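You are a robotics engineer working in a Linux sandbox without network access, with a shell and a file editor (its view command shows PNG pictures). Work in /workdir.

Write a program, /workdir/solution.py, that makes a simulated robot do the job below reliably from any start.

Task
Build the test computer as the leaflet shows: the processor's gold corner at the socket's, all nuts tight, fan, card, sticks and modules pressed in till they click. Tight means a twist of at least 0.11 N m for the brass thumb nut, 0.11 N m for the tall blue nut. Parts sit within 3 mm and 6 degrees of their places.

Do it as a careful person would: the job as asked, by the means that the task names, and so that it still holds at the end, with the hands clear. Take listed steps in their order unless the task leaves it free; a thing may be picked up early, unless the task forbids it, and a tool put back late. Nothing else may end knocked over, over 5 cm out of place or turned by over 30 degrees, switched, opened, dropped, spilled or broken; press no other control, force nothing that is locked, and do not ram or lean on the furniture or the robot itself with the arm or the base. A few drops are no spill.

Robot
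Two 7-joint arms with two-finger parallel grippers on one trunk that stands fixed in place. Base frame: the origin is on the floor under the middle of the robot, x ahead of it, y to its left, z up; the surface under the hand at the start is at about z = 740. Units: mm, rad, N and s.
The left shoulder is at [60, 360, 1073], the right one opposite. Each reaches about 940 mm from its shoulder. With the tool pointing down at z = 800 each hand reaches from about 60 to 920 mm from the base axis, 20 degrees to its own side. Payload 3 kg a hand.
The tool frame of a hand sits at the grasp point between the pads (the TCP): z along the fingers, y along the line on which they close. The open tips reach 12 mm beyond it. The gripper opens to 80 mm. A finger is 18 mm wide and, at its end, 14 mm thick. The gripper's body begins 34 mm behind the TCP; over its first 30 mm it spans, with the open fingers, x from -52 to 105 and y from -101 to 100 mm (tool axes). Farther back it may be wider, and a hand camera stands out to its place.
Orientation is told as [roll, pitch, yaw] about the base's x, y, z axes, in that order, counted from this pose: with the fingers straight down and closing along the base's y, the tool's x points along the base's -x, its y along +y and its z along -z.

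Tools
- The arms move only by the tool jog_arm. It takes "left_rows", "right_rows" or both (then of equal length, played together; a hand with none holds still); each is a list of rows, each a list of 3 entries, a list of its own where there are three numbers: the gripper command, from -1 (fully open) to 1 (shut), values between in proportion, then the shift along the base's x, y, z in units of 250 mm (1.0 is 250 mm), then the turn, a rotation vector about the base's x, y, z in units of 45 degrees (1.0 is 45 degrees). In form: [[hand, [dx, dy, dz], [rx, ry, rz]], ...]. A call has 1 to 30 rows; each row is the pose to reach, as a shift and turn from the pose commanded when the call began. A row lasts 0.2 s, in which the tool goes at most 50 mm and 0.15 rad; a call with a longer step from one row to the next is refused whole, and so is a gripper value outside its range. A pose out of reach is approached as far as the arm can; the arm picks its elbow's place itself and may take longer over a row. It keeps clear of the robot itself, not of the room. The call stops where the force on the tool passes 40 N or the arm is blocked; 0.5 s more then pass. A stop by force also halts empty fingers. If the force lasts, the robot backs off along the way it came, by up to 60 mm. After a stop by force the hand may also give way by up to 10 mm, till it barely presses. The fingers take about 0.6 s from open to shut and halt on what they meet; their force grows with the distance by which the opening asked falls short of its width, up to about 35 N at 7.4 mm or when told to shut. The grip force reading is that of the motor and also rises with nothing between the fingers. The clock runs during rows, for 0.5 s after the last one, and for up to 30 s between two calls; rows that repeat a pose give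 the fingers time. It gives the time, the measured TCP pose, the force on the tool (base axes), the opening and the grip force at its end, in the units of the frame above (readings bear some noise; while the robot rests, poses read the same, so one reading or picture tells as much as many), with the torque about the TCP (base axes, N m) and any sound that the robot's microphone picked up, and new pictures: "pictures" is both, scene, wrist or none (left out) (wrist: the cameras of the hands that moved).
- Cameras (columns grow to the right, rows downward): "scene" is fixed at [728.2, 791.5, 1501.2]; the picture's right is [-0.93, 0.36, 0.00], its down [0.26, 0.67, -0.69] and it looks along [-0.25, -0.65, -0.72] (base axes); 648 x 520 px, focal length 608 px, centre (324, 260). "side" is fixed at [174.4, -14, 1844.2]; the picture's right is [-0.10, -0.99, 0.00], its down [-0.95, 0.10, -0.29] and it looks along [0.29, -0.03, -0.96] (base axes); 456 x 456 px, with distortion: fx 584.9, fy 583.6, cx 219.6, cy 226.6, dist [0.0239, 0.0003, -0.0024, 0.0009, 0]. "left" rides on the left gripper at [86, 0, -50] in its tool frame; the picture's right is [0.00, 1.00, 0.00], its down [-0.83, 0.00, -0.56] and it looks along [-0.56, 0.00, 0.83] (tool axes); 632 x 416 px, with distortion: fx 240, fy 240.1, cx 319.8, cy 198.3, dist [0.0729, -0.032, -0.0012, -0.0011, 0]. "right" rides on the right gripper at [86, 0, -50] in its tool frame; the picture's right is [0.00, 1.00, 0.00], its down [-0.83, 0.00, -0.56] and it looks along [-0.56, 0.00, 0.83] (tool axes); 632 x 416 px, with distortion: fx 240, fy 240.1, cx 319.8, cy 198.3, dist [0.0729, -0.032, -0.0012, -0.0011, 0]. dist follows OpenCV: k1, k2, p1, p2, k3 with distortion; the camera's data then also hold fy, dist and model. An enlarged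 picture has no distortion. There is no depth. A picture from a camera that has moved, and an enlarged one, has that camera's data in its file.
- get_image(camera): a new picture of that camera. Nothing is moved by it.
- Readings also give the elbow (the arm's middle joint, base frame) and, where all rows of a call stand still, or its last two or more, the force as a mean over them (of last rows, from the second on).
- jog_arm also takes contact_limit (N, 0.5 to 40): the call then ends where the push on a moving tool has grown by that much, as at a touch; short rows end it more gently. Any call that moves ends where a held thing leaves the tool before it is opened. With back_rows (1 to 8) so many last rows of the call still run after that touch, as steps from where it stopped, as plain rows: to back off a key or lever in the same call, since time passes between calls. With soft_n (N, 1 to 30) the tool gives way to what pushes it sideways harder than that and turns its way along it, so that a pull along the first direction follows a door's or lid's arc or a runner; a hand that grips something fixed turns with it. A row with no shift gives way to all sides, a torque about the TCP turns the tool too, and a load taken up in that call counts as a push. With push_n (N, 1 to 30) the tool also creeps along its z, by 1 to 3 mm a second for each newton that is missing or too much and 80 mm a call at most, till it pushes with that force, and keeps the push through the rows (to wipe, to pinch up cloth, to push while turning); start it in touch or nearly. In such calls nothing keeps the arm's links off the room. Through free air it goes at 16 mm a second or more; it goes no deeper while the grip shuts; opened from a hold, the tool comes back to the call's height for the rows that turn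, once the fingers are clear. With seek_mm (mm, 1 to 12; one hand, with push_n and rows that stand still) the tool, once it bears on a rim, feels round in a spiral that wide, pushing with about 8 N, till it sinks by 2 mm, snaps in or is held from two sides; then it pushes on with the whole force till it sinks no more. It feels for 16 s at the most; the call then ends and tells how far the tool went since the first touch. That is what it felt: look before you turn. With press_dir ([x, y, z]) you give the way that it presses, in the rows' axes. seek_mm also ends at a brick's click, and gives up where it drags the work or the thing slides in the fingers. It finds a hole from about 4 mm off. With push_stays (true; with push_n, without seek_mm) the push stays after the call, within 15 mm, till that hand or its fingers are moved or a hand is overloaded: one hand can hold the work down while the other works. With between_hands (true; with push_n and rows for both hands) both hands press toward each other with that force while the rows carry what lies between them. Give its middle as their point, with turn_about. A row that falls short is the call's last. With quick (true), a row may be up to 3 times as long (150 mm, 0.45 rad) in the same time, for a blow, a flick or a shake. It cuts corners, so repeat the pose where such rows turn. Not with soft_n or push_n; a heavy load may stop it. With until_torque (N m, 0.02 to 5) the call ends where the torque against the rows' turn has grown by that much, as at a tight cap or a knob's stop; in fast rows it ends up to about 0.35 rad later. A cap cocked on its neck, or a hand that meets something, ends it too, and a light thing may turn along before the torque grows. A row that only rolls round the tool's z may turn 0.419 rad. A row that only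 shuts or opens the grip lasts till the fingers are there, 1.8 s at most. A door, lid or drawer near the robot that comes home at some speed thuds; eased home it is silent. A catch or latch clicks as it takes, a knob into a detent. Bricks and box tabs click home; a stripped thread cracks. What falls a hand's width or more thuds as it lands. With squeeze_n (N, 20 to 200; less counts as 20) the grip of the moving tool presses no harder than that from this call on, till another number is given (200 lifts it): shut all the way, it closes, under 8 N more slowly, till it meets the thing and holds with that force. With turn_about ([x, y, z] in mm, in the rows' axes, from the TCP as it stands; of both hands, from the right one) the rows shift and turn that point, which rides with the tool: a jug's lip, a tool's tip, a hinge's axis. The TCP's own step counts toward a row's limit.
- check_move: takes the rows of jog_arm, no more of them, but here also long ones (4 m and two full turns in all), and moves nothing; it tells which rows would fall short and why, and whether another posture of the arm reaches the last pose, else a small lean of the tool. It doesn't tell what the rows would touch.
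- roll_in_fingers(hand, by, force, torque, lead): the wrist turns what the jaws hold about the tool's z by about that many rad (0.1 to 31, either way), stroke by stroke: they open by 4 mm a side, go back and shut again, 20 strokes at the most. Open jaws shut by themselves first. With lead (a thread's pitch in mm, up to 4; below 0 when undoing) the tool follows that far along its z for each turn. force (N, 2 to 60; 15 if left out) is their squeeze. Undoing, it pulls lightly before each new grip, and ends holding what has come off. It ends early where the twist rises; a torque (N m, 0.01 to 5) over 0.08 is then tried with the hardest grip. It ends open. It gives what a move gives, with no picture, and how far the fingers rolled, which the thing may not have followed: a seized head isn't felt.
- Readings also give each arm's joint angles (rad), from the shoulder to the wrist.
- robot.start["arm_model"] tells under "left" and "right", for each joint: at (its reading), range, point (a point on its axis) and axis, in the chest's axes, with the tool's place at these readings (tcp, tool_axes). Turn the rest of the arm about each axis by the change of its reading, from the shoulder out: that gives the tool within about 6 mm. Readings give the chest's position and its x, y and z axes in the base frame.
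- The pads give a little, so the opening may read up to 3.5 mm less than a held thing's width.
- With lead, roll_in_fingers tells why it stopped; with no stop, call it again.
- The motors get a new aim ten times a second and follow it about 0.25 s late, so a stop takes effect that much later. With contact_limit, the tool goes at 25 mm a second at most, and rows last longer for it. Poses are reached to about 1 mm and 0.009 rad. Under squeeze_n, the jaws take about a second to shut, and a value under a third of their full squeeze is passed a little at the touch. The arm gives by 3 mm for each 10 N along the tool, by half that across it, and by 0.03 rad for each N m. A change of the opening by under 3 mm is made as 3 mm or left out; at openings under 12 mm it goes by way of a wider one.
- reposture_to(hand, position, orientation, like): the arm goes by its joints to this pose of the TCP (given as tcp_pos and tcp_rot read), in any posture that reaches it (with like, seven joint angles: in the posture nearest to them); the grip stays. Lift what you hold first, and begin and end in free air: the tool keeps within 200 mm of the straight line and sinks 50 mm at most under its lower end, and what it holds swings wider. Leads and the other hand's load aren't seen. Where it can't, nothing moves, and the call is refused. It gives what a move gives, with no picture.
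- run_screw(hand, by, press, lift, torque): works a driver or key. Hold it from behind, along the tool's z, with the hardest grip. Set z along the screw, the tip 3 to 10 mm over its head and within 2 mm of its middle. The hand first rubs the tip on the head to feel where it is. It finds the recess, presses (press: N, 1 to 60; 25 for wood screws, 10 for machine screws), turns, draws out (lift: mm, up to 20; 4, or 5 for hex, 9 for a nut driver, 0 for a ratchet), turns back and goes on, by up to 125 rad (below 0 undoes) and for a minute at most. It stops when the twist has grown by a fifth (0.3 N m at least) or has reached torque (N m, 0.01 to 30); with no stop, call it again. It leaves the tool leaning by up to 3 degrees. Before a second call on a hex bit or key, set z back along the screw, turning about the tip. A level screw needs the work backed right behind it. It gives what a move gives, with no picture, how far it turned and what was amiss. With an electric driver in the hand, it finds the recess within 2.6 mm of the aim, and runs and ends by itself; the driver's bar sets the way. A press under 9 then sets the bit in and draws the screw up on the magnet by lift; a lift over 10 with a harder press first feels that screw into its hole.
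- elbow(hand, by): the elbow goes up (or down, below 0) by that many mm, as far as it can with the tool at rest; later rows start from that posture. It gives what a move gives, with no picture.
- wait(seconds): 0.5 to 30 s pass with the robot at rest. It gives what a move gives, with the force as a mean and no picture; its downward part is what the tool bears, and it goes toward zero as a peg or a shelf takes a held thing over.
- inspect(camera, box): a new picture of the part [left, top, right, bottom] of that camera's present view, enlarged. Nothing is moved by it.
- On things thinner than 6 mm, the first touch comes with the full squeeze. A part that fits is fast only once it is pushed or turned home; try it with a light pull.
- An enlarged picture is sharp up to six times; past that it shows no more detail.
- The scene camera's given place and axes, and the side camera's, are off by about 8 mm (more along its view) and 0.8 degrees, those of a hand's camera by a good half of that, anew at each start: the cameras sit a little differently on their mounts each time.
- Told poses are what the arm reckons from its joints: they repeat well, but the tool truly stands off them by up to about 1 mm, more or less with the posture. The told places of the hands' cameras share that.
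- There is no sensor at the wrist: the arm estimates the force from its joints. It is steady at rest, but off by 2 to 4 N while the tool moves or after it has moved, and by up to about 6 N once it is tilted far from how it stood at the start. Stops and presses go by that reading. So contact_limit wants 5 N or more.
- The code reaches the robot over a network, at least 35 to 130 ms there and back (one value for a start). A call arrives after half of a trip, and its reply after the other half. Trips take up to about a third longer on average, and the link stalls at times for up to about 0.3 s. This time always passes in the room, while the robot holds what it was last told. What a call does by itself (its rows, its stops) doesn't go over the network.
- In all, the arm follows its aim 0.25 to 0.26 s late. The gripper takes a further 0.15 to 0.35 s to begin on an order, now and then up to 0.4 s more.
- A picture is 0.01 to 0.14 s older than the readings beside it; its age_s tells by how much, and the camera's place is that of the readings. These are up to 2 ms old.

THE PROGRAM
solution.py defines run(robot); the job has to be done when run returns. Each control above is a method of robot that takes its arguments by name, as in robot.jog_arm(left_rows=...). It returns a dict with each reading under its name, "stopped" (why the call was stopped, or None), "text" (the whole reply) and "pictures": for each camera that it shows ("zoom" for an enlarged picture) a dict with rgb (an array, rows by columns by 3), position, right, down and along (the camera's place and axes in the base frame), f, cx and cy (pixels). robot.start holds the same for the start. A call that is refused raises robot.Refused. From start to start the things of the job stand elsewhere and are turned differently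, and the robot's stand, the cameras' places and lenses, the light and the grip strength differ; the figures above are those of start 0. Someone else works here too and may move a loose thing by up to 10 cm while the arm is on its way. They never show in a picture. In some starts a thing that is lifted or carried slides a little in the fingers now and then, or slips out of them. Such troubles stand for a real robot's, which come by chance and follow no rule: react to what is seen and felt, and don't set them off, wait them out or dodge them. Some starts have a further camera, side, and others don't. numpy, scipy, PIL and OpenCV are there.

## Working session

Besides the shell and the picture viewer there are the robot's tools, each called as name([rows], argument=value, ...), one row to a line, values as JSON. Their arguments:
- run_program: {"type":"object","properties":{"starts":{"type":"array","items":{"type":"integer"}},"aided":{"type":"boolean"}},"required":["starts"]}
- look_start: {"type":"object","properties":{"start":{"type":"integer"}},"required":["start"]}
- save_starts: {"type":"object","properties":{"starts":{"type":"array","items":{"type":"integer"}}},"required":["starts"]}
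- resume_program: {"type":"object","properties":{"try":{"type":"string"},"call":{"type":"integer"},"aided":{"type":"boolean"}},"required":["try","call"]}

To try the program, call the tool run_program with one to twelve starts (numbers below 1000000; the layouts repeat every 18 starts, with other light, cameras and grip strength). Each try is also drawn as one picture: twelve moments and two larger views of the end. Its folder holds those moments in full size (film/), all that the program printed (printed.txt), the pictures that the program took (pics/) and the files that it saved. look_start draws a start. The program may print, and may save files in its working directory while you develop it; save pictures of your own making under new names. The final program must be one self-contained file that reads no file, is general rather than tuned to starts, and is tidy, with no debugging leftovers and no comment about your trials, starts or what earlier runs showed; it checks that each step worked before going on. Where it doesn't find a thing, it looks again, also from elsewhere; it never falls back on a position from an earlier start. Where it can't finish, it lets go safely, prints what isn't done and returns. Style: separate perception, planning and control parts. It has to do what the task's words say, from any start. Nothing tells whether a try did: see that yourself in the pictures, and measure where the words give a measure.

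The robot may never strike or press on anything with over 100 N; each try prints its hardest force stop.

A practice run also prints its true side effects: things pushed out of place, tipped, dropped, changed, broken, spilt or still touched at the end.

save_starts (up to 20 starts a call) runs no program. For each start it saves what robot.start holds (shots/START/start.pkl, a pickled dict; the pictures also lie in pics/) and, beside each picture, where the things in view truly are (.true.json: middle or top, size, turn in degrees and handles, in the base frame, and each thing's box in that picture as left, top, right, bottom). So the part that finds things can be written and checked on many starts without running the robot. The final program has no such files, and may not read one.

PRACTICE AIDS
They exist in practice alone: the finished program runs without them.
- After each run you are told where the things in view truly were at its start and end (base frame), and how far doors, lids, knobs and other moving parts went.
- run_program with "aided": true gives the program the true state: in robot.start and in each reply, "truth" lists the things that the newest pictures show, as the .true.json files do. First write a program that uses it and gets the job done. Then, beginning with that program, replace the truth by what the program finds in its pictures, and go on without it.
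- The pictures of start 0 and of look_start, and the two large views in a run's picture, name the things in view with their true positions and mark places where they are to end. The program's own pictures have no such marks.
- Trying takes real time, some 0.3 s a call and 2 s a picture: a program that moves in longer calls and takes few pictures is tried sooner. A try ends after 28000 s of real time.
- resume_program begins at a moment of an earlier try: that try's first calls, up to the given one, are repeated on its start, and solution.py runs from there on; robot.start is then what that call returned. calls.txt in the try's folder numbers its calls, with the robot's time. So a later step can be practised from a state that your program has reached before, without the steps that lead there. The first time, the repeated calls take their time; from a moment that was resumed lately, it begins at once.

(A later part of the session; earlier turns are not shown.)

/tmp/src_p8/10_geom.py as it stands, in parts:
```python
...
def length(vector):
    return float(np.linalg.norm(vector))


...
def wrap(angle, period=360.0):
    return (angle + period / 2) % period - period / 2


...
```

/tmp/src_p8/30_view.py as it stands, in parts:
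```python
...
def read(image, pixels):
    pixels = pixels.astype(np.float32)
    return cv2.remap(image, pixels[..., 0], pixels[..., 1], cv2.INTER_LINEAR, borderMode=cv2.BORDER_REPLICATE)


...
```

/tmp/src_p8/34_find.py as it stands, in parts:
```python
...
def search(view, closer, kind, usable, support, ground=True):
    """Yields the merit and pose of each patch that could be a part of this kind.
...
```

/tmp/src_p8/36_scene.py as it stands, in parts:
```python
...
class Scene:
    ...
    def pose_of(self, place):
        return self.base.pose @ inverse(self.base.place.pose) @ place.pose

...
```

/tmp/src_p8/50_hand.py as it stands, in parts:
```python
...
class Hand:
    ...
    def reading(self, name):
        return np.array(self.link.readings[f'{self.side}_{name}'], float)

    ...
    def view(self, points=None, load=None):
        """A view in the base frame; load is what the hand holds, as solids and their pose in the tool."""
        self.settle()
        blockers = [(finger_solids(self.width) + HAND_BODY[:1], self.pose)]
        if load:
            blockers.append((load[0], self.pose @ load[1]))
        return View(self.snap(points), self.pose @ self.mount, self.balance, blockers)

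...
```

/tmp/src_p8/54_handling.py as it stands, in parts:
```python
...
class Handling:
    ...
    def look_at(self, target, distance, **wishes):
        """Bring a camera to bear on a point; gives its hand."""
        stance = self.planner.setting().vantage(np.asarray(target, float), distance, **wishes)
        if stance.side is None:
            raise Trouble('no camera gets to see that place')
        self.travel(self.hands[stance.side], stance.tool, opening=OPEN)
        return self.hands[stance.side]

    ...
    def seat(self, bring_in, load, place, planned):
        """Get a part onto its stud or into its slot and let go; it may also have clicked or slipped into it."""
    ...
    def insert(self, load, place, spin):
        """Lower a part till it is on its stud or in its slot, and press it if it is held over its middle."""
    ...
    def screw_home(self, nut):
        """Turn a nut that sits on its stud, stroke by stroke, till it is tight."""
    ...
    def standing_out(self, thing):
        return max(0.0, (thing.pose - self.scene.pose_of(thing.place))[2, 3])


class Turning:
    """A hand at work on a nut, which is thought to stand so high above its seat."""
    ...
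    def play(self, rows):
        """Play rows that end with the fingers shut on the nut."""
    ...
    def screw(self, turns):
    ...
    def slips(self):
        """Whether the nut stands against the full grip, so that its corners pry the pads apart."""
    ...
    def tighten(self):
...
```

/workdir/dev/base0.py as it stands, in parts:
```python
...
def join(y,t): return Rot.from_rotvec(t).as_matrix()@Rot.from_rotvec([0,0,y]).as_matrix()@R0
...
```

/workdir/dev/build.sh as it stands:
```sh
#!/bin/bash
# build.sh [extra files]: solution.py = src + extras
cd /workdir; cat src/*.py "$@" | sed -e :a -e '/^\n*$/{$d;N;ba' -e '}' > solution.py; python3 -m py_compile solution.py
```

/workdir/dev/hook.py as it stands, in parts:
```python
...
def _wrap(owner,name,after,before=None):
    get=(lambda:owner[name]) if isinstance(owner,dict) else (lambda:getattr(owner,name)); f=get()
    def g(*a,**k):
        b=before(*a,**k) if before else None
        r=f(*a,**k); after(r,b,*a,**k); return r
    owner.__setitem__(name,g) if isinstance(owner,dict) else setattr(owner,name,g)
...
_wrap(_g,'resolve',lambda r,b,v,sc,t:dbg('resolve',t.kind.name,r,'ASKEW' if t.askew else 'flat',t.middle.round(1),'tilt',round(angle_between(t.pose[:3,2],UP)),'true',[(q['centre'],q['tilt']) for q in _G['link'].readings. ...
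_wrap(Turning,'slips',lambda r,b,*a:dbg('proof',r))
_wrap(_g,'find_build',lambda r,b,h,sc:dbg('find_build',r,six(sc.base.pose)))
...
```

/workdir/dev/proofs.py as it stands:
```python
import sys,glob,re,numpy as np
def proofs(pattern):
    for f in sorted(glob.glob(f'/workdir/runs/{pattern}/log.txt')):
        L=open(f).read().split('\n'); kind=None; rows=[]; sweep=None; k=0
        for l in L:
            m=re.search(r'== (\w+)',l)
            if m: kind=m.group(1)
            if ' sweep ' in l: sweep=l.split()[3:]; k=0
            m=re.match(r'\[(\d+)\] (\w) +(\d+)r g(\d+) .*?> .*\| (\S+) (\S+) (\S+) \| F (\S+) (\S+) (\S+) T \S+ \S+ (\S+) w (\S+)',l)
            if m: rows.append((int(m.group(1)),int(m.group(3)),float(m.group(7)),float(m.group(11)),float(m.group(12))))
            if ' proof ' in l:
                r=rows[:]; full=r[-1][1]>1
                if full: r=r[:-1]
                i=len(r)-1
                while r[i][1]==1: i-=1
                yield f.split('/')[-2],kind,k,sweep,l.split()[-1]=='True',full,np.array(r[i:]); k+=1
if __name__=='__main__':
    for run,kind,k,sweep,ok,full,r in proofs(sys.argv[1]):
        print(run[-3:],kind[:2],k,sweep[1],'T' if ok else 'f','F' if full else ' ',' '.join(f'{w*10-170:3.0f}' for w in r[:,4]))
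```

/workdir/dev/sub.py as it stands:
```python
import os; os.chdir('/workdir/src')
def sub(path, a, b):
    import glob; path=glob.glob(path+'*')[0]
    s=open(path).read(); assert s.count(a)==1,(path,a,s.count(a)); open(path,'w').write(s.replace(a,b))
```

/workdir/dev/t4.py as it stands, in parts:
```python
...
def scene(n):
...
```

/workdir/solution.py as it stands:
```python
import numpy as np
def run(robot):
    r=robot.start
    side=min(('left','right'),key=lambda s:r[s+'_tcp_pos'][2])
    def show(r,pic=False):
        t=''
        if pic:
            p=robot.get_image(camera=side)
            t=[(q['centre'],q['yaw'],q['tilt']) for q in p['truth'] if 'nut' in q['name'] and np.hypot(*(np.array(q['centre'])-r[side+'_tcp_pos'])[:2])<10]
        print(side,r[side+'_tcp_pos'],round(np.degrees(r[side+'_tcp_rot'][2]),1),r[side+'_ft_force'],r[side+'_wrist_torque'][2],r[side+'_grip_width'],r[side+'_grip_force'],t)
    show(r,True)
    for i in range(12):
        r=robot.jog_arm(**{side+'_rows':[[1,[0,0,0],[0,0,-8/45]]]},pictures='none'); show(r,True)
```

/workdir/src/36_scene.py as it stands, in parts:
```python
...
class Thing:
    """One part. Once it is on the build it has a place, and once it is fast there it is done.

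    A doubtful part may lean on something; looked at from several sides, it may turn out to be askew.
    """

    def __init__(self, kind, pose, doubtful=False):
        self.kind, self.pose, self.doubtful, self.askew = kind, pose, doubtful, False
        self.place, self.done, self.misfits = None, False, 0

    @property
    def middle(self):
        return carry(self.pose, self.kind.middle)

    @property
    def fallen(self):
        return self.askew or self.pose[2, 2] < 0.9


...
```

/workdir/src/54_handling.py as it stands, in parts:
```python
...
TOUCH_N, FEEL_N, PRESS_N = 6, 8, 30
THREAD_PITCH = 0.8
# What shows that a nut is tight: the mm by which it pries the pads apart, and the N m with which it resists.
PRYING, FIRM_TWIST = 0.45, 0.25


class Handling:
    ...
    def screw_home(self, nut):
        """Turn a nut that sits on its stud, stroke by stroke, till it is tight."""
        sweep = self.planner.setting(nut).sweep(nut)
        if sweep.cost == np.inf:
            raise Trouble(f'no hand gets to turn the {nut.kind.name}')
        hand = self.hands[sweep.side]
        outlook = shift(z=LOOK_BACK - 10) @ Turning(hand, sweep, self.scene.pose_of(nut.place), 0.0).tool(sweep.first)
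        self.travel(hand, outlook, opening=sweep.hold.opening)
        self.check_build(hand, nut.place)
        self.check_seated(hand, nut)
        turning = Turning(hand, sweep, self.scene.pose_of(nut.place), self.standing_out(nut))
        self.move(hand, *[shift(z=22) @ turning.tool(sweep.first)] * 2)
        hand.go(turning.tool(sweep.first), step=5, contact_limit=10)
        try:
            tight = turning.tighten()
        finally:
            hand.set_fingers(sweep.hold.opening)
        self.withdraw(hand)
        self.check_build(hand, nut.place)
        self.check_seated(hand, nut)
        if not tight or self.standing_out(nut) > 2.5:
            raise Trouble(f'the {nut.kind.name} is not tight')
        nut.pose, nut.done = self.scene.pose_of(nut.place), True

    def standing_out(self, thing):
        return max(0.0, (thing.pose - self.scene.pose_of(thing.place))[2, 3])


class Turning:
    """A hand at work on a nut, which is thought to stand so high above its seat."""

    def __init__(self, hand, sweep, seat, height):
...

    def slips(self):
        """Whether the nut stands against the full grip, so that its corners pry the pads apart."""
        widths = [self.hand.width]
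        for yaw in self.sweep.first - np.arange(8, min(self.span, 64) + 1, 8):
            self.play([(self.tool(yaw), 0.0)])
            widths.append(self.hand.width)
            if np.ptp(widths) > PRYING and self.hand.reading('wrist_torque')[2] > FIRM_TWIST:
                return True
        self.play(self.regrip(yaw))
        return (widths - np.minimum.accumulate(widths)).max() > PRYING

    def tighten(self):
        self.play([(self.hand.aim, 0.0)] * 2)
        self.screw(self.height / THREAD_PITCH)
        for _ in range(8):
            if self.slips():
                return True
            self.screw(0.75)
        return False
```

resume_program(try="042_start253", call=234, aided=true)

```text
start 253: the program ran to its end; ended at 408 s after 25 calls; force stops 0; side effects: pc nut2 is still touched; picture: runs/046_start253/film.png
truly, at the start (base frame, mm): small mainboard middle [542.0, 294.0, 772.0], turned 114.0 degrees; orange board spacer middle [570.0, 160.0, 747.0], turned 84.0 degrees; orange board spacer middle [439.0, 121.0, 747.0], turned 81.0 degrees; small processor middle [573.0, -210.0, 757.0], turned -90.0 degrees; heat sink middle [548.0, -500.0, 755.0], turned 69.0 degrees; brass thumb nut middle [447.0, 271.0, 747.0], turned 149.0 degrees; brass thumb nut middle [469.0, 164.0, 747.0], turned -169.0 degrees; brass thumb nut middle [464.0, 20.0, 747.0], turned 5.0 degrees; brass thumb nut middle [506.0, 41.0, 747.0], turned -32.0 degrees; tall blue nut middle [466.0, -64.0, 755.0], turned -110.0 degrees; tall blue nut middle [462.0, -150.0, 749.0], turned 85.0 degrees; white sink fan middle [572.0, -297.0, 752.0], turned -81.0 degrees; blue memory stick middle [717.0, -335.0, 762.0], turned -90.0 degrees;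 blue memory stick middle [675.0, -335.0, 762.0], turned -90.0 degrees; green network card middle [675.0, -202.0, 776.0], turned -90.0 degrees; yellow power module middle [623.0, -370.0, 764.0], turned -90.0 degrees
truly, at the end (base frame, mm): small mainboard middle [627.0, -20.0, 798.0], turned -90.0 degrees; orange board spacer middle [703.0, 76.0, 775.0], turned 113.0 degrees; orange board spacer middle [549.0, -116.0, 775.0], turned 112.0 degrees; orange board spacer middle [702.0, -116.0, 775.0], turned 4.0 degrees; small processor middle [573.0, -210.0, 757.0], turned -90.0 degrees; heat sink middle [548.0, -500.0, 755.0], turned 69.0 degrees; brass thumb nut middle [447.0, 271.0, 747.0], turned 149.0 degrees; brass thumb nut middle [469.0, 164.0, 747.0], turned -169.0 degrees; brass thumb nut middle [702.0, 76.0, 792.0], turned 156.0 degrees; brass thumb nut middle [506.0, 41.0, 747.0], turned -32.0 degrees; tall blue nut middle [466.0, -64.0, 755.0], turned -110.0 degrees; tall blue nut middle [462.0, -150.0, 749.0], turned 85.0 degrees; white sink fan middle [572.0, -297.0, 752.0], turned -81.0 degrees; blue memory stick middle [717.0, -335.0, 762.0], turned -90.0 degrees; blue memory stick middle [675.0, -335.0, 762.0], turned -90.0 degrees; green network card middle [675.0, -202.0, 776.0], turned -90.0 degrees
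left [701.6, 73.6, 800.2] 51.2 [-2.1, -1.6, 1.7] 0.32 17.7 31.2 [([702.0, 76.0, 792.0], -116.0, 0)]
left [702.4, 74.5, 800.4] 42.9 [1.5, -2.2, -0.2] 0.21 17.1 30.6 [([702.0, 76.0, 792.0], -116.0, 0)]
left [702.4, 74.5, 800.4] 35.1 [1.3, -1.3, -0.2] 0.2 17.1 30.8 [([702.0, 76.0, 792.0], -124.0, 0)]
left [702.4, 74.5, 800.4] 26.9 [0.2, -0.3, 0.1] 0.31 17.1 31.2 [([702.0, 76.0, 792.0], -132.0, 0)]
left [702.4, 74.6, 800.4] 19.2 [-0.9, -1.3, 0.3] 0.47 17.1 30.9 [([702.0, 76.0, 792.0], -140.0, 0)]
left [702.4, 74.6, 800.4] 11.1 [1.3, -1.0, 0.1] 0.21 17.1 31.3 [([702.0, 76.0, 792.0], -148.0, 0)]
left [702.4, 74.6, 800.4] 3.1 [0.3, -1.0, -0.8] 0.15 17.1 30.5 [([702.0, 76.0, 792.0], -156.0, 0)]
left [702.4, 74.6, 800.4] -4.8 [0.3, 0.4, 0.1] 0.35 17.1 31.0 [([702.0, 76.0, 792.0], -164.0, 0)]
left [702.4, 74.6, 800.4] -13.1 [0.9, -1.0, 1.2] 0.29 17.1 30.9 [([702.0, 76.0, 792.0], -172.0, 0)]
left [702.4, 74.6, 800.4] -21.0 [-0.8, -1.1, 0.5] 0.32 17.1 31.0 [([702.0, 76.0, 792.0], -180.0, 0)]
left [702.4, 74.6, 800.4] -28.8 [1.0, 0.9, 0.7] 0.24 17.1 30.5 [([702.0, 76.0, 792.0], 173.0, 0)]
left [702.4, 74.7, 800.3] -37.0 [0.8, 1.8, -0.5] 0.3 17.1 31.0 [([702.0, 76.0, 792.0], 164.0, 0)]
left [702.4, 74.7, 800.3] -45.0 [1.5, 0.7, 0.7] 0.37 17.1 31.4 [([702.0, 76.0, 792.0], 156.0, 0)]
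```

```bash
cd /workdir && grep -n -A48 "def sweep" src/44_plan.py; grep -n -A32 "def measure_seated" src/52_eyes.py; grep -h " sweep " runs/0{38,41}*/log.txt | awk '{print $6-$7}' | sort -n | uniq -c | tr '\n' ';'; python3 - <<'E'
import glob,re,numpy as np
v=[];b=[]
for f in sorted(glob.glob('/workdir/runs/0[34][81]_*/log.txt')):
    p=False
    for l in open(f):
        if 'proof True' in l: p=True
        m=re.search(r'seated v\d+ (\w+) nut (\S+) \[ ?(\S+) (\S+) (\S+)',l)
        if m: (v if p else b).append(float(m.group(5))); p=False
print(np.percentile(v,[0,5,25,50,75,95,100]),len(v)); print(np.percentile(b,[0,5,25,50,75,95,100]),len(b))
E
```

```text
377:    def sweep(self, nut):
378-        """The widest turn that a hand can give a nut on its stud, in yaws of the tool."""
379-        seat, best = shift(*self.scene.pose_of(nut.place)[:3, 3] - UP), Sweep(np.inf)
380-        for (base, hold), (side, arm) in itertools.product(holds_for(nut.kind, seat), self.arms.items()):
381-            base += lean_of(hold.tool) / 2 + (side != self.planner.busy_side)
382-            centred = abs(carry(inverse(hold.tool), hold.pinch.spot)[0]) < 1
383-            if base + 5 < best.cost and centred and hold.tool[1, 1] > 0.5 and lean_of(hold.tool) < 17:
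384-                yaws = heading(arm.wrist(seat @ hold.tool)) - 45 * arm.sign + np.arange(150, -151, -10)
385-                costs = [self.tool_cost(side, seat @ turn(z=yaw) @ hold.tool, hold.fingers) for yaw in yaws]
386-                for first, last in itertools.combinations(range(len(yaws)), 2):
387-                    span = yaws[first] - yaws[last]
388-                    cost = base + max(costs[first:last + 1]) + 900 / span
389-                    if 35 < span < 185 and cost < best.cost:
390-                        best = Sweep(cost, side, hold, yaws[first], yaws[last])
391-        return best
392-
393-    def best_tool(self, options, fingers):
394-        """The best of some poses, each with a cost of its own, for either hand."""
395-        best = NO_STANCE
396-        for (cost, tool), side in itertools.product(sorted(options, key=lambda option: option[0]), self.arms):
397-            cost += 0.5 * (side != self.planner.busy_side)
398-            cost += self.tool_cost(side, tool, fingers, best.cost - cost)
399-            best = Stance(cost, side, tool) if cost < best.cost else best
400-        return best
401-
402-    def crowning(self, thing):
403-        """How shut fingers can bear on a part in its place."""
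404-        spot, yaw = thing.kind.crown
405-        seat = self.scene.pose_of(thing.place)
406-        tools = [seat @ tool_pose(spot, yaw + half, pitch) @ shift(z=-FINGER_TIP)
407-                 for half in (0, 180) for pitch in range(-20, 21, 5)]
408-        return self.best_tool([(lean_cost(tool), tool) for tool in tools], finger_skin(0.0))
409-
410-    def vantage(self, target, distance, yaw=0.0, pitch=22.0):
411-        """From where a hand's camera looks at a point, as nearly as may be with this yaw and pitch."""
412-        options = []
413-        for swing, tip, farther in itertools.product(range(-180, 180, 30), (-30, -20, -10, 0, 10), (0, 60)):
414-            camera = tool_pose((0, 0, 0), yaw + swing, pitch + tip) @ CAMERA_MOUNT
415-            tool = tool_pose(target - (distance + farther) * camera[:3, 2] - camera[:3, 3], yaw + swing, pitch + tip)
416-            options.append((abs(swing) / 12 + abs(tip) / 4 + farther / 8, tool))
417-        return self.best_tool(options, finger_skin(OPEN))
418-
419-    def route(self, side, start, end, points):
420-        """The stops of a move: up as far as the points on the tool need it, across and down.
421-
422-        It may bend away from the leaflet and the walls.
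423-        """
424-        routes, (x, y) = [], self.scene.tray[:2, 3]
425-        for rear, right in itertools.product((np.inf, x - 30), (-np.inf, y - 60)):
88:def measure_seated(hand, scene, thing, highest):
89-    """The score of a part in its place and its pose there, up to so high above its seat."""
90-    kind, seat = thing.kind, scene.pose_of(thing.place)
91-    seat = min(alike(kind, seat), key=lambda pose: length(turn_between(pose, thing.pose)))
92-    points = np.vstack([surroundings(kind, shift(z=height) @ seat, 8) for height in (0, highest)])
93-    view = hand.view(points).behind(scene.blockers([thing]))
94-
95-    def fit(pose, doubt):
96-        return refit([view], kind.against_board, pose, level_frame(kind, pose), doubt, most=350)
97-
98-    fits = [fit(shift(z=height) @ seat, (0.3, 0.3, 3, 0, 0, 0)) for height in np.arange(0, highest + 1, 5)]
99-    pose = max(fits, key=lambda fit: fit[1] - abs((fit[0] - thing.pose)[2, 3]) / 80)[0]
100-    pose, score = fit(pose, (1.5, 1.5, 0, 1.5, 1.5, 0 if kind.round else 3))
101-    return score, pose
102-
103-
104-class Sighting:
105-    """A picture of a held part, with the pose in the tool's axes that fits it best, and the edges that it shows.
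106-
107-    The part is free to have slid and turned between the pads, by about doubt from the guess.
108-    """
109-
110-    def __init__(self, hand, kind, guess, doubt, screens=()):
111-        self.view = hand.view(surroundings(kind, hand.pose @ guess, 10)).behind([(screens, np.eye(4))])
112-        self.kind, self.tool = kind, hand.pose
113-        self.pose, self.score = self.locate(kind.against_board, guess, doubt)
114-        self.pose = self.pose if self.score > STILL_THERE else guess
115-        self.edges = imprint(self.view, kind, self.tool @ self.pose)
116-
117-    def fit(self, shape, guess, doubt, rounds):
118-        pose, score = refit([self.view], shape, self.tool @ guess, self.tool, doubt, rounds=rounds)
119-        return inverse(self.tool) @ pose, score
120-
      6 70;     22 80;      3 90;     10 100;     28 110;      2 120;     73 180;[-1.4   -0.785 -0.2    0.35   0.7    1.285  2.2  ] 144
[-3.6  3.8  4.5  5.1  5.4  5.9  7.4] 290
```

```bash
cd /workdir && python3 - <<'E'
import sys; sys.path.insert(0,'dev')
from proofs import *
prev=None; rise=[];fall=[];flat=[]; weak=[]; n=0
for pat in('029*','038*','041*'):
  for run,kind,k,sweep,ok,full,r in proofs(pat):
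    w=r[:,4];T=r[:,3]
    if ok:
        n+=1
        if (w-np.minimum.accumulate(w)).max()<0.15: weak.append((run,kind,k,(w*10-170).round().astype(int).tolist()))
    if ok and k>0 and prev is not None and np.ptp(prev[:,4])<0.1:
        base=prev[1:,3].mean(); d=np.diff(w)
        rise+=list(T[1:][(d>0.15)&(w[1:]<w.min()+0.75)]-base); fall+=list(T[1:][(d<-0.15)&(w[1:]>w.min()+0.2)]-base)
    prev=r
for nme,v in(('rise',rise),('fall',fall)): print(nme,len(v),np.mean(v).round(3),(np.std(v)/len(v)**.5).round(3))
print(n,len(weak)); [print(x) for x in weak]
E
```

```text
rise 36 0.258 0.017
fall 42 -0.046 0.012
192 25
('029_start165', 'brass', 1, [11, 8, 1, 1])
('038_start227', 'blue', 0, [10, 6, 1, -1])
('038_start228', 'brass', 0, [12, 10, 6, -1, -1])
('038_start229', 'brass', 1, [12, 12, 8, 1, 1])
('038_start229', 'blue', 0, [8, 5, 1, 1])
('038_start230', 'brass', 1, [10, 8, 3, 0])
('038_start233', 'brass', 1, [10, 8, 0, 0])
('038_start233', 'brass', 0, [8, 3, -3, -2])
('038_start234', 'brass', 1, [6, -1, -3])
('038_start237', 'brass', 0, [9, 8, 2, 0])
('038_start237', 'blue', 0, [7, 2, 0])
('041_start240', 'brass', 0, [7, 4, -2, -2])
('041_start241', 'brass', 0, [9, 6, -1, -1])
('041_start243', 'brass', 1, [10, 7, 1, 1, 1])
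('041_start243', 'brass', 0, [7, 7, 7, 1, -3, -3])
('041_start245', 'brass', 0, [3, -4])
('041_start245', 'brass', 1, [11, 9, 3])
('041_start245', 'brass', 1, [8, 4, -2, -2])
('041_start245', 'blue', 0, [9, 9, 9, 4, 0])
('041_start246', 'blue', 0, [14, 10, 3, 3])
('041_start248', 'brass', 0, [10, 7, 1, 1])
('041_start248', 'blue', 0, [10, 10, 7, 1, 1])
('041_start249', 'brass', 0, [14, 10, 3, 2])
('041_start250', 'brass', 0, [3, -2, -2])
('041_start250', 'brass', 0, [10, 8, 0, 0])
```

```bash
cd /workdir && python3 - <<'E'
exec(open('/workdir/dev/sub.py').read())
sub('54','''THREAD_PITCH = 0.8
# What shows that a nut is tight: the mm by which it pries the pads apart, and the N m with which it resists.
PRYING, FIRM_TWIST = 0.45, 0.25
''','''THREAD_PITCH, NUT_TRAVEL = 0.8, 5.2
# A nut whose corners pry the shut pads apart by this much bears about twice the twist that counts as tight.
PRYING = 0.45
''')
sub('54','''        turning = Turning(hand, sweep, self.scene.pose_of(nut.place), self.standing_out(nut))
''','''        nut.highest = max(nut.highest, self.standing_out(nut))
        turning = Turning(hand, sweep, self.scene.pose_of(nut.place), self.standing_out(nut))
''')
sub('54','''            tight = turning.tighten()
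''','''            tight = turning.tighten(self.travel_left(nut))
''')
sub('54','''        if not tight or self.standing_out(nut) > 2.5:
''','''        if not tight or self.travel_left(nut) > 2.5:
''')
sub('54','''        return max(0.0, (thing.pose - self.scene.pose_of(thing.place))[2, 3])
''','''        return max(0.0, (thing.pose - self.scene.pose_of(thing.place))[2, 3])

    def travel_left(self, nut):
        """How far a nut has still to go, by its height and by how far it was seen to come down."""
        return self.standing_out(nut) - max(0.0, nut.highest - NUT_TRAVEL)
''')
sub('54','''    def slips(self):
''','''    def stands(self):
''')
sub('54','''            if np.ptp(widths) > PRYING and self.hand.reading('wrist_torque')[2] > FIRM_TWIST:
                return True
''','')
sub('54','''    def tighten(self):
        self.play([(self.hand.aim, 0.0)] * 2)
        self.screw(self.height / THREAD_PITCH)
        for _ in range(8):
            if self.slips():
''','''    def tighten(self, travel):
        """Screw the nut down by so much, and on till it stands in two strokes running."""
        self.play([(self.hand.aim, 0.0)] * 2)
        self.screw(travel / THREAD_PITCH)
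        for _ in range(8):
            if all(self.stands() for _ in range(2)):
''')
sub('36','''    A doubtful part may lean on something; looked at from several sides, it may turn out to be askew.
''','''    A doubtful part may lean on something; looked at from several sides, it may turn out to be askew.
    highest is the most by which a nut was seen to stand above its seat.
''')
sub('36','''        self.place, self.done, self.misfits = None, False, 0
''','''        self.place, self.done, self.misfits, self.highest = None, False, 0, 0.0
''')
E
sed -i "s/_wrap(Turning,'slips'/_wrap(Turning,'stands'/" dev/hook.py; echo '{}' > dev/cfg.json; dev/build.sh; python3 dev/lint.py; grep -n "wrist_torque" solution.py
```

```text
UNUSED def run 2989
UNUSED arg edges_from eye
SIGNATURE .update 2044
```

```bash
cd /workdir && python3 - <<'E'
exec(open('/workdir/dev/sub.py').read())
sub('54','''self.standing_out(nut) - max(0.0, nut.highest - NUT_TRAVEL)''','''self.standing_out(nut) - np.clip(nut.highest - NUT_TRAVEL, 0, 2)''')
E
cat > dev/eU.py <<'E'

def _audit(r,b,job,places):
    link,scene,H=job.handling.link,job.scene,job.handling
    def near(t): return min(link.readings['truth'],key=lambda q:length(np.array(q['centre'])-t.middle))
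    if places[0].kind is BLUE_NUT:
        out=[]
        for nut in [t for t in scene.things if t.place and t.place.fixing=='screw']:
            H.look_at(nut.middle,200).view(nut.middle+15*STAR); a=near(nut)
            try: H.screw_home(nut)
            except Trouble as e: print('audit trouble',e)
            q=near(nut); out.append(f"{q['name'][:5]} z{a['centre'][2]:.0f} {wrap(q['yaw']-a['yaw']):+.0f}")
        print('AUDIT nuts:','; '.join(out))
    if places[0].kind is YELLOW:
        out=[]
        for t in [t for t in scene.things if t.place and t.place.fixing=='press']:
            H.look_at(t.middle,220).view(t.middle+15*STAR); q=near(t)
            out.append(f"{q['name'][:6]} {(np.array(q['centre'])-t.middle)[:2].round(1)} z{q['centre'][2]:.0f} yaw{q['yaw']:.0f} tilt{q['tilt']}")
        print('AUDIT parts:','; '.join(out))
_wrap(Job,'take_step',_audit)
E
echo '{}' > dev/cfg.json; dev/build.sh dev/hook.py dev/eU.py
```

```text
(no output)
```

run_program(starts=[252,253,263,264,265,266], aided=true)

```text
start 252: the program ran to its end; ended at 2243 s after 1339 calls; force stops 1, the hardest at 40 N; side effects: none; picture: runs/047_start252/film.png
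truly, at the start (base frame, mm): small mainboard middle [594.0, 414.0, 769.0], turned 40.0 degrees; orange board spacer middle [519.0, 255.0, 747.0], turned 14.0 degrees; orange board spacer middle [687.0, 189.0, 747.0], turned -91.0 degrees; orange board spacer middle [483.0, 198.0, 747.0], turned 45.0 degrees; small processor middle [573.0, -160.0, 757.0], turned -90.0 degrees; heat sink middle [474.0, -277.0, 755.0], turned -102.0 degrees; brass thumb nut middle [549.0, 182.0, 747.0], turned 173.0 degrees; brass thumb nut middle [439.0, 43.0, 747.0], turned -76.0 degrees; brass thumb nut middle [458.0, 104.0, 747.0], turned 125.0 degrees; brass thumb nut middle [499.0, 10.0, 747.0], turned 23.0 degrees; tall blue nut middle [430.0, -81.0, 749.0], turned -16.0 degrees; tall blue nut middle [448.0, -34.0, 749.0], turned -148.0 degrees; white sink fan middle [564.0, -283.0, 752.0], turned 117.0 degrees; blue memory stick middle [717.0, -285.0, 762.0], turned -90.0 degrees; blue memory stick middle [675.0, -285.0, 762.0], turned -90.0 degrees; green network card middle [675.0, -152.0, 776.0], turned -90.0 degrees
truly, at the end (base frame, mm): small mainboard middle [625.0, 33.0, 797.0], turned -90.0 degrees; orange board spacer middle [701.0, 128.0, 775.0], turned 73.0 degrees; orange board spacer middle [548.0, 128.0, 775.0], turned -144.0 degrees; orange board spacer middle [701.0, -64.0, 775.0], turned -94.0 degrees; orange board spacer middle [548.0, -63.0, 775.0], turned 16.0 degrees; small processor middle [625.0, 16.0, 790.0], turned -90.0 degrees; heat sink middle [624.0, 15.0, 808.0], turned -90.0 degrees; brass thumb nut middle [700.0, 129.0, 791.0], turned 172.0 degrees; brass thumb nut middle [548.0, -63.0, 791.0], turned -134.0 degrees; brass thumb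 nut middle [700.0, -63.0, 791.0], turned -4.0 degrees; brass thumb nut middle [548.0, 129.0, 791.0], turned 99.0 degrees; tall blue nut middle [625.0, -35.0, 817.0], turned -69.0 degrees; tall blue nut middle [625.0, 65.0, 817.0], turned 33.0 degrees; white sink fan middle [624.0, 15.0, 827.0], turned 0.0 degrees; blue memory stick middle [671.0, 15.0, 803.0], turned -90.0 degrees; blue memory stick middle [579.0, 15.0, 803.0], turned -90.0 degrees
Trouble: the mainboard slipped out of the fingers.
Trouble: no spacer is to be seen.
AUDIT nuts: tall  z817 -2; tall  z817 -2; brass z791 -1; brass z791 -2; brass z791 -1; brass z791 -1
Trouble: the memory stick slipped out of the fingers.
Trouble: the right hand did not arrive: out of reach.
Trouble: the right hand did not arrive: out of reach.
Trouble: the fingers did not get the memory stick.
AUDIT parts: blue m [ 0.  -0.1] z803 yaw-90 tilt0; blue m [25.  26.5] z803 yaw-90 tilt0; white  [0.2 0.5] z827 yaw0 tilt0; brass  [ 5.6 51.6] z791 yaw172 tilt0; blue m [ 24.8 -47.6] z803 yaw-90 tilt0; green  [-1.2 -1.4] z817 yaw-90 tilt4; blue m [-0.7  1.1] z803 yaw-90 tilt0
The computer is built.

start 253: the program ran to its end; ended at 1729 s after 1051 calls; force stops 0; side effects: none; picture: runs/047_start253/film.png
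truly, at the start (base frame, mm): small mainboard middle [542.0, 294.0, 772.0], turned 114.0 degrees; orange board spacer middle [570.0, 160.0, 747.0], turned 84.0 degrees; orange board spacer middle [439.0, 121.0, 747.0], turned 81.0 degrees; small processor middle [573.0, -210.0, 757.0], turned -90.0 degrees; heat sink middle [548.0, -500.0, 755.0], turned 69.0 degrees; brass thumb nut middle [447.0, 271.0, 747.0], turned 149.0 degrees; brass thumb nut middle [469.0, 164.0, 747.0], turned -169.0 degrees; brass thumb nut middle [464.0, 20.0, 747.0], turned 5.0 degrees; brass thumb nut middle [506.0, 41.0, 747.0], turned -32.0 degrees; tall blue nut middle [466.0, -64.0, 755.0], turned -110.0 degrees; tall blue nut middle [462.0, -150.0, 749.0], turned 85.0 degrees; white sink fan middle [572.0, -297.0, 752.0], turned -81.0 degrees; blue memory stick middle [717.0, -335.0, 762.0], turned -90.0 degrees; blue memory stick middle [675.0, -335.0, 762.0], turned -90.0 degrees; green network card middle [675.0, -202.0, 776.0], turned -90.0 degrees; yellow power module middle [623.0, -370.0, 764.0], turned -90.0 degrees
truly, at the end (base frame, mm): small mainboard middle [626.0, -23.0, 797.0], turned -90.0 degrees; orange board spacer middle [701.0, 73.0, 775.0], turned 158.0 degrees; orange board spacer middle [549.0, -119.0, 775.0], turned 112.0 degrees; orange board spacer middle [701.0, -119.0, 775.0], turned -10.0 degrees; small processor middle [625.0, -41.0, 790.0], turned -90.0 degrees; heat sink middle [625.0, -41.0, 808.0], turned -90.0 degrees; brass thumb nut middle [549.0, -119.0, 791.0], turned 55.0 degrees; brass thumb nut middle [549.0, 73.0, 791.0], turned 150.0 degrees; brass thumb nut middle [701.0, 73.0, 791.0], turned -54.0 degrees; brass thumb nut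 middle [701.0, -119.0, 791.0], turned -5.0 degrees; tall blue nut middle [625.0, 9.0, 817.0], turned -92.0 degrees; tall blue nut middle [626.0, -91.0, 817.0], turned 33.0 degrees; white sink fan middle [625.0, -41.0, 827.0], turned 0.0 degrees; blue memory stick middle [580.0, -41.0, 803.0], turned -90.0 degrees; blue memory stick middle [672.0, -41.0, 803.0], turned -90.0 degrees; green network card middle [625.0, 51.0, 817.0], turned -90.0 degrees
AUDIT nuts: tall  z817 -1; tall  z817 -2; brass z791 -1; brass z791 -2; brass z791 -2; brass z791 -2
AUDIT parts: blue m [0.4 0. ] z803 yaw-90 tilt0; blue m [0.8 0.1] z803 yaw-90 tilt0; blue m [25.1 26.6] z803 yaw-90 tilt0; white  [0.9 0.2] z827 yaw0 tilt0; brass  [ 6.4 51.3] z791 yaw-54 tilt0; blue m [ 25.7 -47.9] z803 yaw-90 tilt0; green  [0.1 0.4] z817 yaw-90 tilt0
The computer is built.

start 263: the program ran to its end; ended at 1771 s after 1056 calls; force stops 0; side effects: none; picture: runs/047_start263/film.png
truly, at the start (base frame, mm): small mainboard middle [537.0, 365.0, 772.0], turned 129.0 degrees; orange board spacer middle [713.0, 328.0, 747.0], turned 4.0 degrees; orange board spacer middle [440.0, 237.0, 747.0], turned -129.0 degrees; small processor middle [522.0, -161.0, 757.0], turned -92.0 degrees; heat sink middle [473.0, -421.0, 755.0], turned 8.0 degrees; brass thumb nut middle [480.0, 211.0, 747.0], turned 128.0 degrees; brass thumb nut middle [400.0, 48.0, 747.0], turned -63.0 degrees; brass thumb nut middle [455.0, 85.0, 747.0], turned 59.0 degrees; brass thumb nut middle [389.0, -2.0, 747.0], turned 168.0 degrees; tall blue nut middle [447.0, 31.0, 755.0], turned -85.0 degrees; tall blue nut middle [390.0, -49.0, 749.0], turned -151.0 degrees; white sink fan middle [492.0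, -238.0, 752.0], turned -109.0 degrees; blue memory stick middle [667.0, -285.0, 762.0], turned -90.0 degrees; blue memory stick middle [625.0, -285.0, 762.0], turned -90.0 degrees; green network card middle [625.0, -152.0, 776.0], turned -90.0 degrees; yellow power module middle [580.0, -374.0, 751.0], turned -10.0 degrees
truly, at the end (base frame, mm): small mainboard middle [576.0, 29.0, 797.0], turned -91.0 degrees; orange board spacer middle [498.0, -65.0, 775.0], turned -50.0 degrees; orange board spacer middle [649.0, -67.0, 775.0], turned 3.0 degrees; orange board spacer middle [653.0, 125.0, 775.0], turned -85.0 degrees; small processor middle [575.0, 11.0, 790.0], turned -91.0 degrees; heat sink middle [576.0, 11.0, 808.0], turned 89.0 degrees; brass thumb nut middle [498.0, -65.0, 791.0], turned 74.0 degrees; brass thumb nut middle [653.0, 124.0, 791.0], turned -75.0 degrees; brass thumb nut middle [501.0, 127.0, 791.0], turned 126.0 degrees; brass thumb nut middle [650.0, -68.0, 791.0], turned -140.0 degrees; tall blue nut middle [574.0, -39.0, 817.0], turned -84.0 degrees; tall blue nut middle [576.0, 61.0, 817.0], turned 29.0 degrees; white sink fan middle [576.0, 11.0, 827.0], turned -91.0 degrees; blue memory stick middle [621.0, 11.0, 803.0], turned -91.0 degrees; blue memory stick middle [529.0, 12.0, 803.0], turned -91.0 degrees; green network card middle [577.0, 102.0, 817.0], turned -91.0 degrees
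AUDIT nuts: tall  z817 -2; tall  z817 -1; brass z791 -1; brass z791 -1; brass z791 -2; brass z791 -2
Trouble: the network card is not in its place.
AUDIT parts: blue m [-0.2  0.2] z803 yaw-91 tilt0; blue m [-0.1 -0.6] z803 yaw-91 tilt0; yellow [ 0.3 -0.4] z805 yaw-91 tilt2; white  [0.4 0.2] z827 yaw-91 tilt0; brass  [ 7.4 50.6] z791 yaw-75 tilt0; blue m [ 23.6 -49.1] z803 yaw-91 tilt0; green  [ 0.3 -0. ] z817 yaw-91 tilt4
The computer is built.

start 264: the program ran to its end; ended at 2021 s after 1140 calls; force stops 0; side effects: none; picture: runs/047_start264/film.png
truly, at the start (base frame, mm): small mainboard middle [619.0, 321.0, 772.0], turned 77.0 degrees; orange board spacer middle [664.0, 405.0, 747.0], turned -168.0 degrees; orange board spacer middle [482.0, 307.0, 747.0], turned 35.0 degrees; orange board spacer middle [536.0, 162.0, 747.0], turned -15.0 degrees; small processor middle [623.0, -210.0, 757.0], turned -90.0 degrees; heat sink middle [508.0, -360.0, 755.0], turned -79.0 degrees; brass thumb nut middle [499.0, 139.0, 747.0], turned 99.0 degrees; brass thumb nut middle [606.0, 152.0, 747.0], turned -164.0 degrees; brass thumb nut middle [504.0, 4.0, 747.0], turned -166.0 degrees; brass thumb nut middle [506.0, 63.0, 747.0], turned 50.0 degrees; tall blue nut middle [556.0, -30.0, 749.0], turned 75.0 degrees; tall blue nut middle [530.0, -157.0, 749.0], turned -57.0 degrees; white sink fan middle [623.0, -296.0, 752.0], turned -95.0 degrees; blue memory stick middle [767.0, -335.0, 762.0], turned -90.0 degrees; blue memory stick middle [725.0, -335.0, 762.0], turned -90.0 degrees; green network card middle [725.0, -202.0, 776.0], turned -90.0 degrees
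truly, at the end (base frame, mm): small mainboard middle [675.0, -22.0, 797.0], turned -91.0 degrees; orange board spacer middle [750.0, -119.0, 775.0], turned 125.0 degrees; orange board spacer middle [752.0, 73.0, 775.0], turned 44.0 degrees; orange board spacer middle [597.0, -117.0, 775.0], turned -53.0 degrees; small processor middle [675.0, -40.0, 790.0], turned -91.0 degrees; heat sink middle [676.0, -40.0, 808.0], turned -91.0 degrees; brass thumb nut middle [598.0, -117.0, 791.0], turned 63.0 degrees; brass thumb nut middle [752.0, 73.0, 791.0], turned 171.0 degrees; brass thumb nut middle [600.0, 75.0, 791.0], turned 127.0 degrees; brass thumb nut middle [750.0, -119.0, 791.0], turned -49.0 degrees; tall blue nut middle [674.0, -90.0, 817.0], turned 13.0 degrees; tall blue nut middle [675.0, 10.0, 817.0], turned -86.0 degrees; white sink fan middle [676.0, -40.0, 827.0], turned -1.0 degrees; blue memory stick middle [629.0, -40.0, 803.0], turned -91.0 degrees; blue memory stick middle [721.0, -41.0, 803.0], turned -91.0 degrees; green network card middle [675.0, 51.0, 818.0], turned -90.0 degrees
Trouble: the blue nut slipped out of the fingers.
AUDIT nuts: tall  z817 -1; brass z791 -2; brass z791 -1; brass z791 -2; brass z791 -2; tall  z817 -1
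Trouble: the yellow module slipped out of the fingers.
AUDIT parts: blue m [1.5 1.5] z803 yaw-91 tilt0; blue m [0.9 1.1] z803 yaw-91 tilt0; white  [2.5 0.9] z827 yaw-1 tilt0; brass  [ 7.3 51.4] z791 yaw171 tilt0; blue m [ 25.6 -47.5] z803 yaw-91 tilt0; green  [0.4 1. ] z818 yaw-90 tilt2; blue m [26.3 26.7] z803 yaw-91 tilt0
The computer is built.

start 265: the program ran to its end; ended at 2656 s after 1358 calls; force stops 0; side effects: none; picture: runs/047_start265/film.png
truly, at the start (base frame, mm): small mainboard middle [541.0, 238.0, 769.0], turned -176.0 degrees; orange board spacer middle [467.0, 395.0, 747.0], turned -27.0 degrees; orange board spacer middle [421.0, 15.0, 747.0], turned -25.0 degrees; orange board spacer middle [632.0, 146.0, 747.0], turned 59.0 degrees; orange board spacer middle [485.0, 132.0, 747.0], turned 85.0 degrees; small processor middle [573.0, -210.0, 757.0], turned -90.0 degrees; heat sink middle [466.0, -242.0, 755.0], turned 73.0 degrees; brass thumb nut middle [509.0, 67.0, 747.0], turned -8.0 degrees; brass thumb nut middle [465.0, 60.0, 747.0], turned -41.0 degrees; brass thumb nut middle [504.0, -18.0, 747.0], turned -91.0 degrees; brass thumb nut middle [489.0, -131.0, 747.0], turned -132.0 degrees; tall blue nut middle [456.0, -76.0, 749.0], turned 110.0 degrees; tall blue nut middle [443.0, -134.0, 749.0], turned 1.0 degrees; white sink fan middle [564.0, -337.0, 752.0], turned 106.0 degrees; blue memory stick middle [717.0, -335.0, 762.0], turned -90.0 degrees; blue memory stick middle [675.0, -335.0, 762.0], turned -90.0 degrees
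truly, at the end (base frame, mm): small mainboard middle [624.0, -22.0, 797.0], turned -93.0 degrees; orange board spacer middle [552.0, 79.0, 775.0], turned -118.0 degrees; orange board spacer middle [704.0, 71.0, 775.0], turned 48.0 degrees; orange board spacer middle [544.0, -114.0, 775.0], turned 58.0 degrees; orange board spacer middle [695.0, -120.0, 775.0], turned -7.0 degrees; small processor middle [623.0, -39.0, 790.0], turned -93.0 degrees; heat sink middle [623.0, -40.0, 808.0], turned 87.0 degrees; brass thumb nut middle [704.0, 71.0, 791.0], turned -53.0 degrees; brass thumb nut middle [544.0, -114.0, 791.0], turned -170.0 degrees; brass thumb nut middle [552.0, 78.0, 791.0], turned 144.0 degrees; brass thumb nut middle [696.0, -121.0, 791.0], turned 171.0 degrees; tall blue nut middle [620.0, -89.0, 817.0], turned 160.0 degrees; tall blue nut middle [625.0, 10.0, 817.0], turned 20.0 degrees; white sink fan middle [623.0, -40.0, 827.0], turned 87.0 degrees; blue memory stick middle [577.0, -37.0, 803.0], turned -93.0 degrees; blue memory stick middle [669.0, -42.0, 803.0], turned -93.0 degrees
Trouble: the brass nut slipped out of the fingers.
Trouble: the blue nut slipped out of the fingers.
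AUDIT nuts: tall  z817 -1; brass z791 -1; brass z791 -1; brass z791 -2; brass z791 -1; tall  z817 +0
Trouble: the red module slipped out of the fingers.
Trouble: no red module can be brought to its place.
Trouble: no red module can be brought to its place.
Trouble: no red module can be brought to its place.
Trouble: no red module can be brought to its place.
Trouble: no red module can be brought to its place.
Trouble: no red module can be brought to its place.
Trouble: no red module can be brought to its place.
Trouble: no red module can be brought to its place.
Trouble: no red module can be brought to its place.
Trouble: no red module can be brought to its place.
Trouble: no red module can be brought to its place.
Stopped: the red module does not get to its place.
Not done: red module, purple module, yellow module

start 266: the program ran to its end; ended at 2339 s after 1342 calls; force stops 0; side effects: none; picture: runs/047_start266/film.png
truly, at the start (base frame, mm): small mainboard middle [745.0, 339.0, 770.0], turned 86.0 degrees; orange board spacer middle [615.0, 377.0, 747.0], turned -92.0 degrees; orange board spacer middle [592.0, 342.0, 747.0], turned -109.0 degrees; orange board spacer middle [540.0, 183.0, 747.0], turned 52.0 degrees; orange board spacer middle [576.0, 407.0, 747.0], turned 39.0 degrees; small processor middle [673.0, -210.0, 757.0], turned -90.0 degrees; heat sink middle [564.0, -420.0, 755.0], turned 9.0 degrees; brass thumb nut middle [557.0, 25.0, 747.0], turned -159.0 degrees; brass thumb nut middle [601.0, 66.0, 747.0], turned -155.0 degrees; brass thumb nut middle [600.0, -4.0, 747.0], turned -127.0 degrees; brass thumb nut middle [539.0, -70.0, 747.0], turned 134.0 degrees; tall blue nut middle [601.0, -60.0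, 749.0], turned 175.0 degrees; tall blue nut middle [585.0, -193.0, 749.0], turned 107.0 degrees; white sink fan middle [675.0, -305.0, 752.0], turned -84.0 degrees; blue memory stick middle [817.0, -335.0, 762.0], turned -90.0 degrees; blue memory stick middle [775.0, -335.0, 762.0], turned -90.0 degrees
truly, at the end (base frame, mm): small mainboard middle [727.0, -23.0, 797.0], turned -90.0 degrees; orange board spacer middle [651.0, -119.0, 775.0], turned -146.0 degrees; orange board spacer middle [650.0, 73.0, 775.0], turned 147.0 degrees; orange board spacer middle [802.0, -118.0, 775.0], turned -22.0 degrees; orange board spacer middle [802.0, 74.0, 775.0], turned -141.0 degrees; small processor middle [727.0, -41.0, 790.0], turned -90.0 degrees; heat sink middle [728.0, -41.0, 808.0], turned 90.0 degrees; brass thumb nut middle [650.0, 72.0, 791.0], turned -145.0 degrees; brass thumb nut middle [803.0, -119.0, 791.0], turned -145.0 degrees; brass thumb nut middle [651.0, -120.0, 791.0], turned -75.0 degrees; brass thumb nut middle [802.0, 73.0, 791.0], turned -153.0 degrees; tall blue nut middle [727.0, -91.0, 817.0], turned -96.0 degrees; tall blue nut middle [727.0, 9.0, 817.0], turned -101.0 degrees; white sink fan middle [728.0, -41.0, 827.0], turned 0.0 degrees; blue memory stick middle [681.0, -41.0, 803.0], turned -90.0 degrees; blue memory stick middle [773.0, -41.0, 803.0], turned -90.0 degrees
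Trouble: the blue nut is not in its place.
AUDIT nuts: tall  z817 -1; brass z791 -2; brass z791 -1; brass z791 -2; brass z791 -2; tall  z817 -2
Trouble: the memory stick is not in its place.
Trouble: the memory stick is not in its place.
Trouble: the network card does not go in.
AUDIT parts: blue m [0.1 0.4] z803 yaw-90 tilt0; blue m [24.3 26.5] z803 yaw-90 tilt0; white  [1.5 0.4] z827 yaw0 tilt0; brass  [ 5.7 50.9] z791 yaw-153 tilt0; blue m [ 25.3 -47.3] z803 yaw-90 tilt0; tall b [  1.  -42.1] z817 yaw-101 tilt0; blue m [0.5 0.2] z803 yaw-90 tilt0
The computer is built.
```

```bash
cd /workdir
cat dev/lg.sh; grep -n -E "==|TROUBLE" runs/047_start265/log.txt | tail -48 | cut -c1-120 | head -24; grep -E "resolve red|askew|id v[0-9]+ red" runs/047_start265/log.txt | tail -12 | cut -c1-200
```

```text
#!/bin/bash
# lg.sh RUN_start from to [width]
awk -F'[][]' -v a=$2 -v b=$3 '$2>=a && $2<=b' /workdir/runs/$1/log.txt | sed -e 's/ T [-0-9. ]* w / w /' | grep -v '] ==' | sed -e 's/ E [-0-9]* [0-9]* / /' -e 's/stops so far[^|]*//' | cut -c1-${4:-150}
1032:[1127] == memory stick 1 sim 2126 real 3272 cpu 332
1050:[1147] == memory stick 1 sim 2152 real 3302 cpu 333
1059:[1158] == network card 1 sim 2166 real 3323 cpu 334
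1080:[1180] == red module 1 sim 2199 real 3392 cpu 335
1091:[1191] TROUBLE the red module slipped out of the fingers
1093:[1192] == red module 1 sim 2219 real 3407 cpu 336
1096:[1197] == red module 1 sim 2221 real 3410 cpu 336
1102:[1206] == red module 1 sim 2234 real 3422 cpu 340
1103:[1206] TROUBLE no red module can be brought to its place
1105:[1207] == red module 1 sim 2264 real 3460 cpu 364
1108:[1212] == red module 1 sim 2268 real 3464 cpu 364
1114:[1221] == red module 1 sim 2280 real 3476 cpu 368
1115:[1221] TROUBLE no red module can be brought to its place
1117:[1222] == red module 1 sim 2302 real 3502 cpu 383
1120:[1227] == red module 1 sim 2306 real 3506 cpu 384
1126:[1236] == red module 1 sim 2319 real 3519 cpu 388
1127:[1236] TROUBLE no red module can be brought to its place
1129:[1237] == red module 1 sim 2341 real 3546 cpu 403
1132:[1242] == red module 1 sim 2345 real 3550 cpu 404
1138:[1251] == red module 1 sim 2358 real 3563 cpu 408
1139:[1251] TROUBLE no red module can be brought to its place
1141:[1252] == red module 1 sim 2380 real 3589 cpu 423
1144:[1257] == red module 1 sim 2384 real 3594 cpu 424
1150:[1266] == red module 1 sim 2397 real 3608 cpu 428
[1301] id v345 red module 0.74 [ 646.1 -142.8 740. ] yaw -3 tilt 0
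[1311] askew v349 red module 0.74 [ 646.7 -142.8 739.6 -0.2 0. 177.4]
[1311] resolve red module True flat [ 646.6 -142.9 760.6] tilt 0 true []
[1316] id v351 red module 0.75 [ 646.2 -142.5 740. ] yaw -3 tilt 0
[1326] askew v355 red module 0.74 [ 646.7 -142.8 738.4 0.1 0.3 177. ]
[1326] resolve red module True flat [ 646.7 -142.8 759. ] tilt 0 true []
[1331] id v357 red module 0.75 [ 646.3 -142.8 740. ] yaw -3 tilt 0
[1341] askew v361 red module 0.75 [ 647.2 -142.6 739. 0.6 -0.9 -3. ]
[1341] resolve red module True flat [ 646.7 -142.9 760.6] tilt 0 true []
[1346] id v363 red module 0.74 [ 646.2 -142.8 740. ] yaw -3 tilt 0
[1356] askew v367 red module 0.75 [ 646.7 -143. 739. -0.1 0.1 -2.7]
[1356] resolve red module True flat [ 646.7 -143.2 760.6] tilt 0 true []
```

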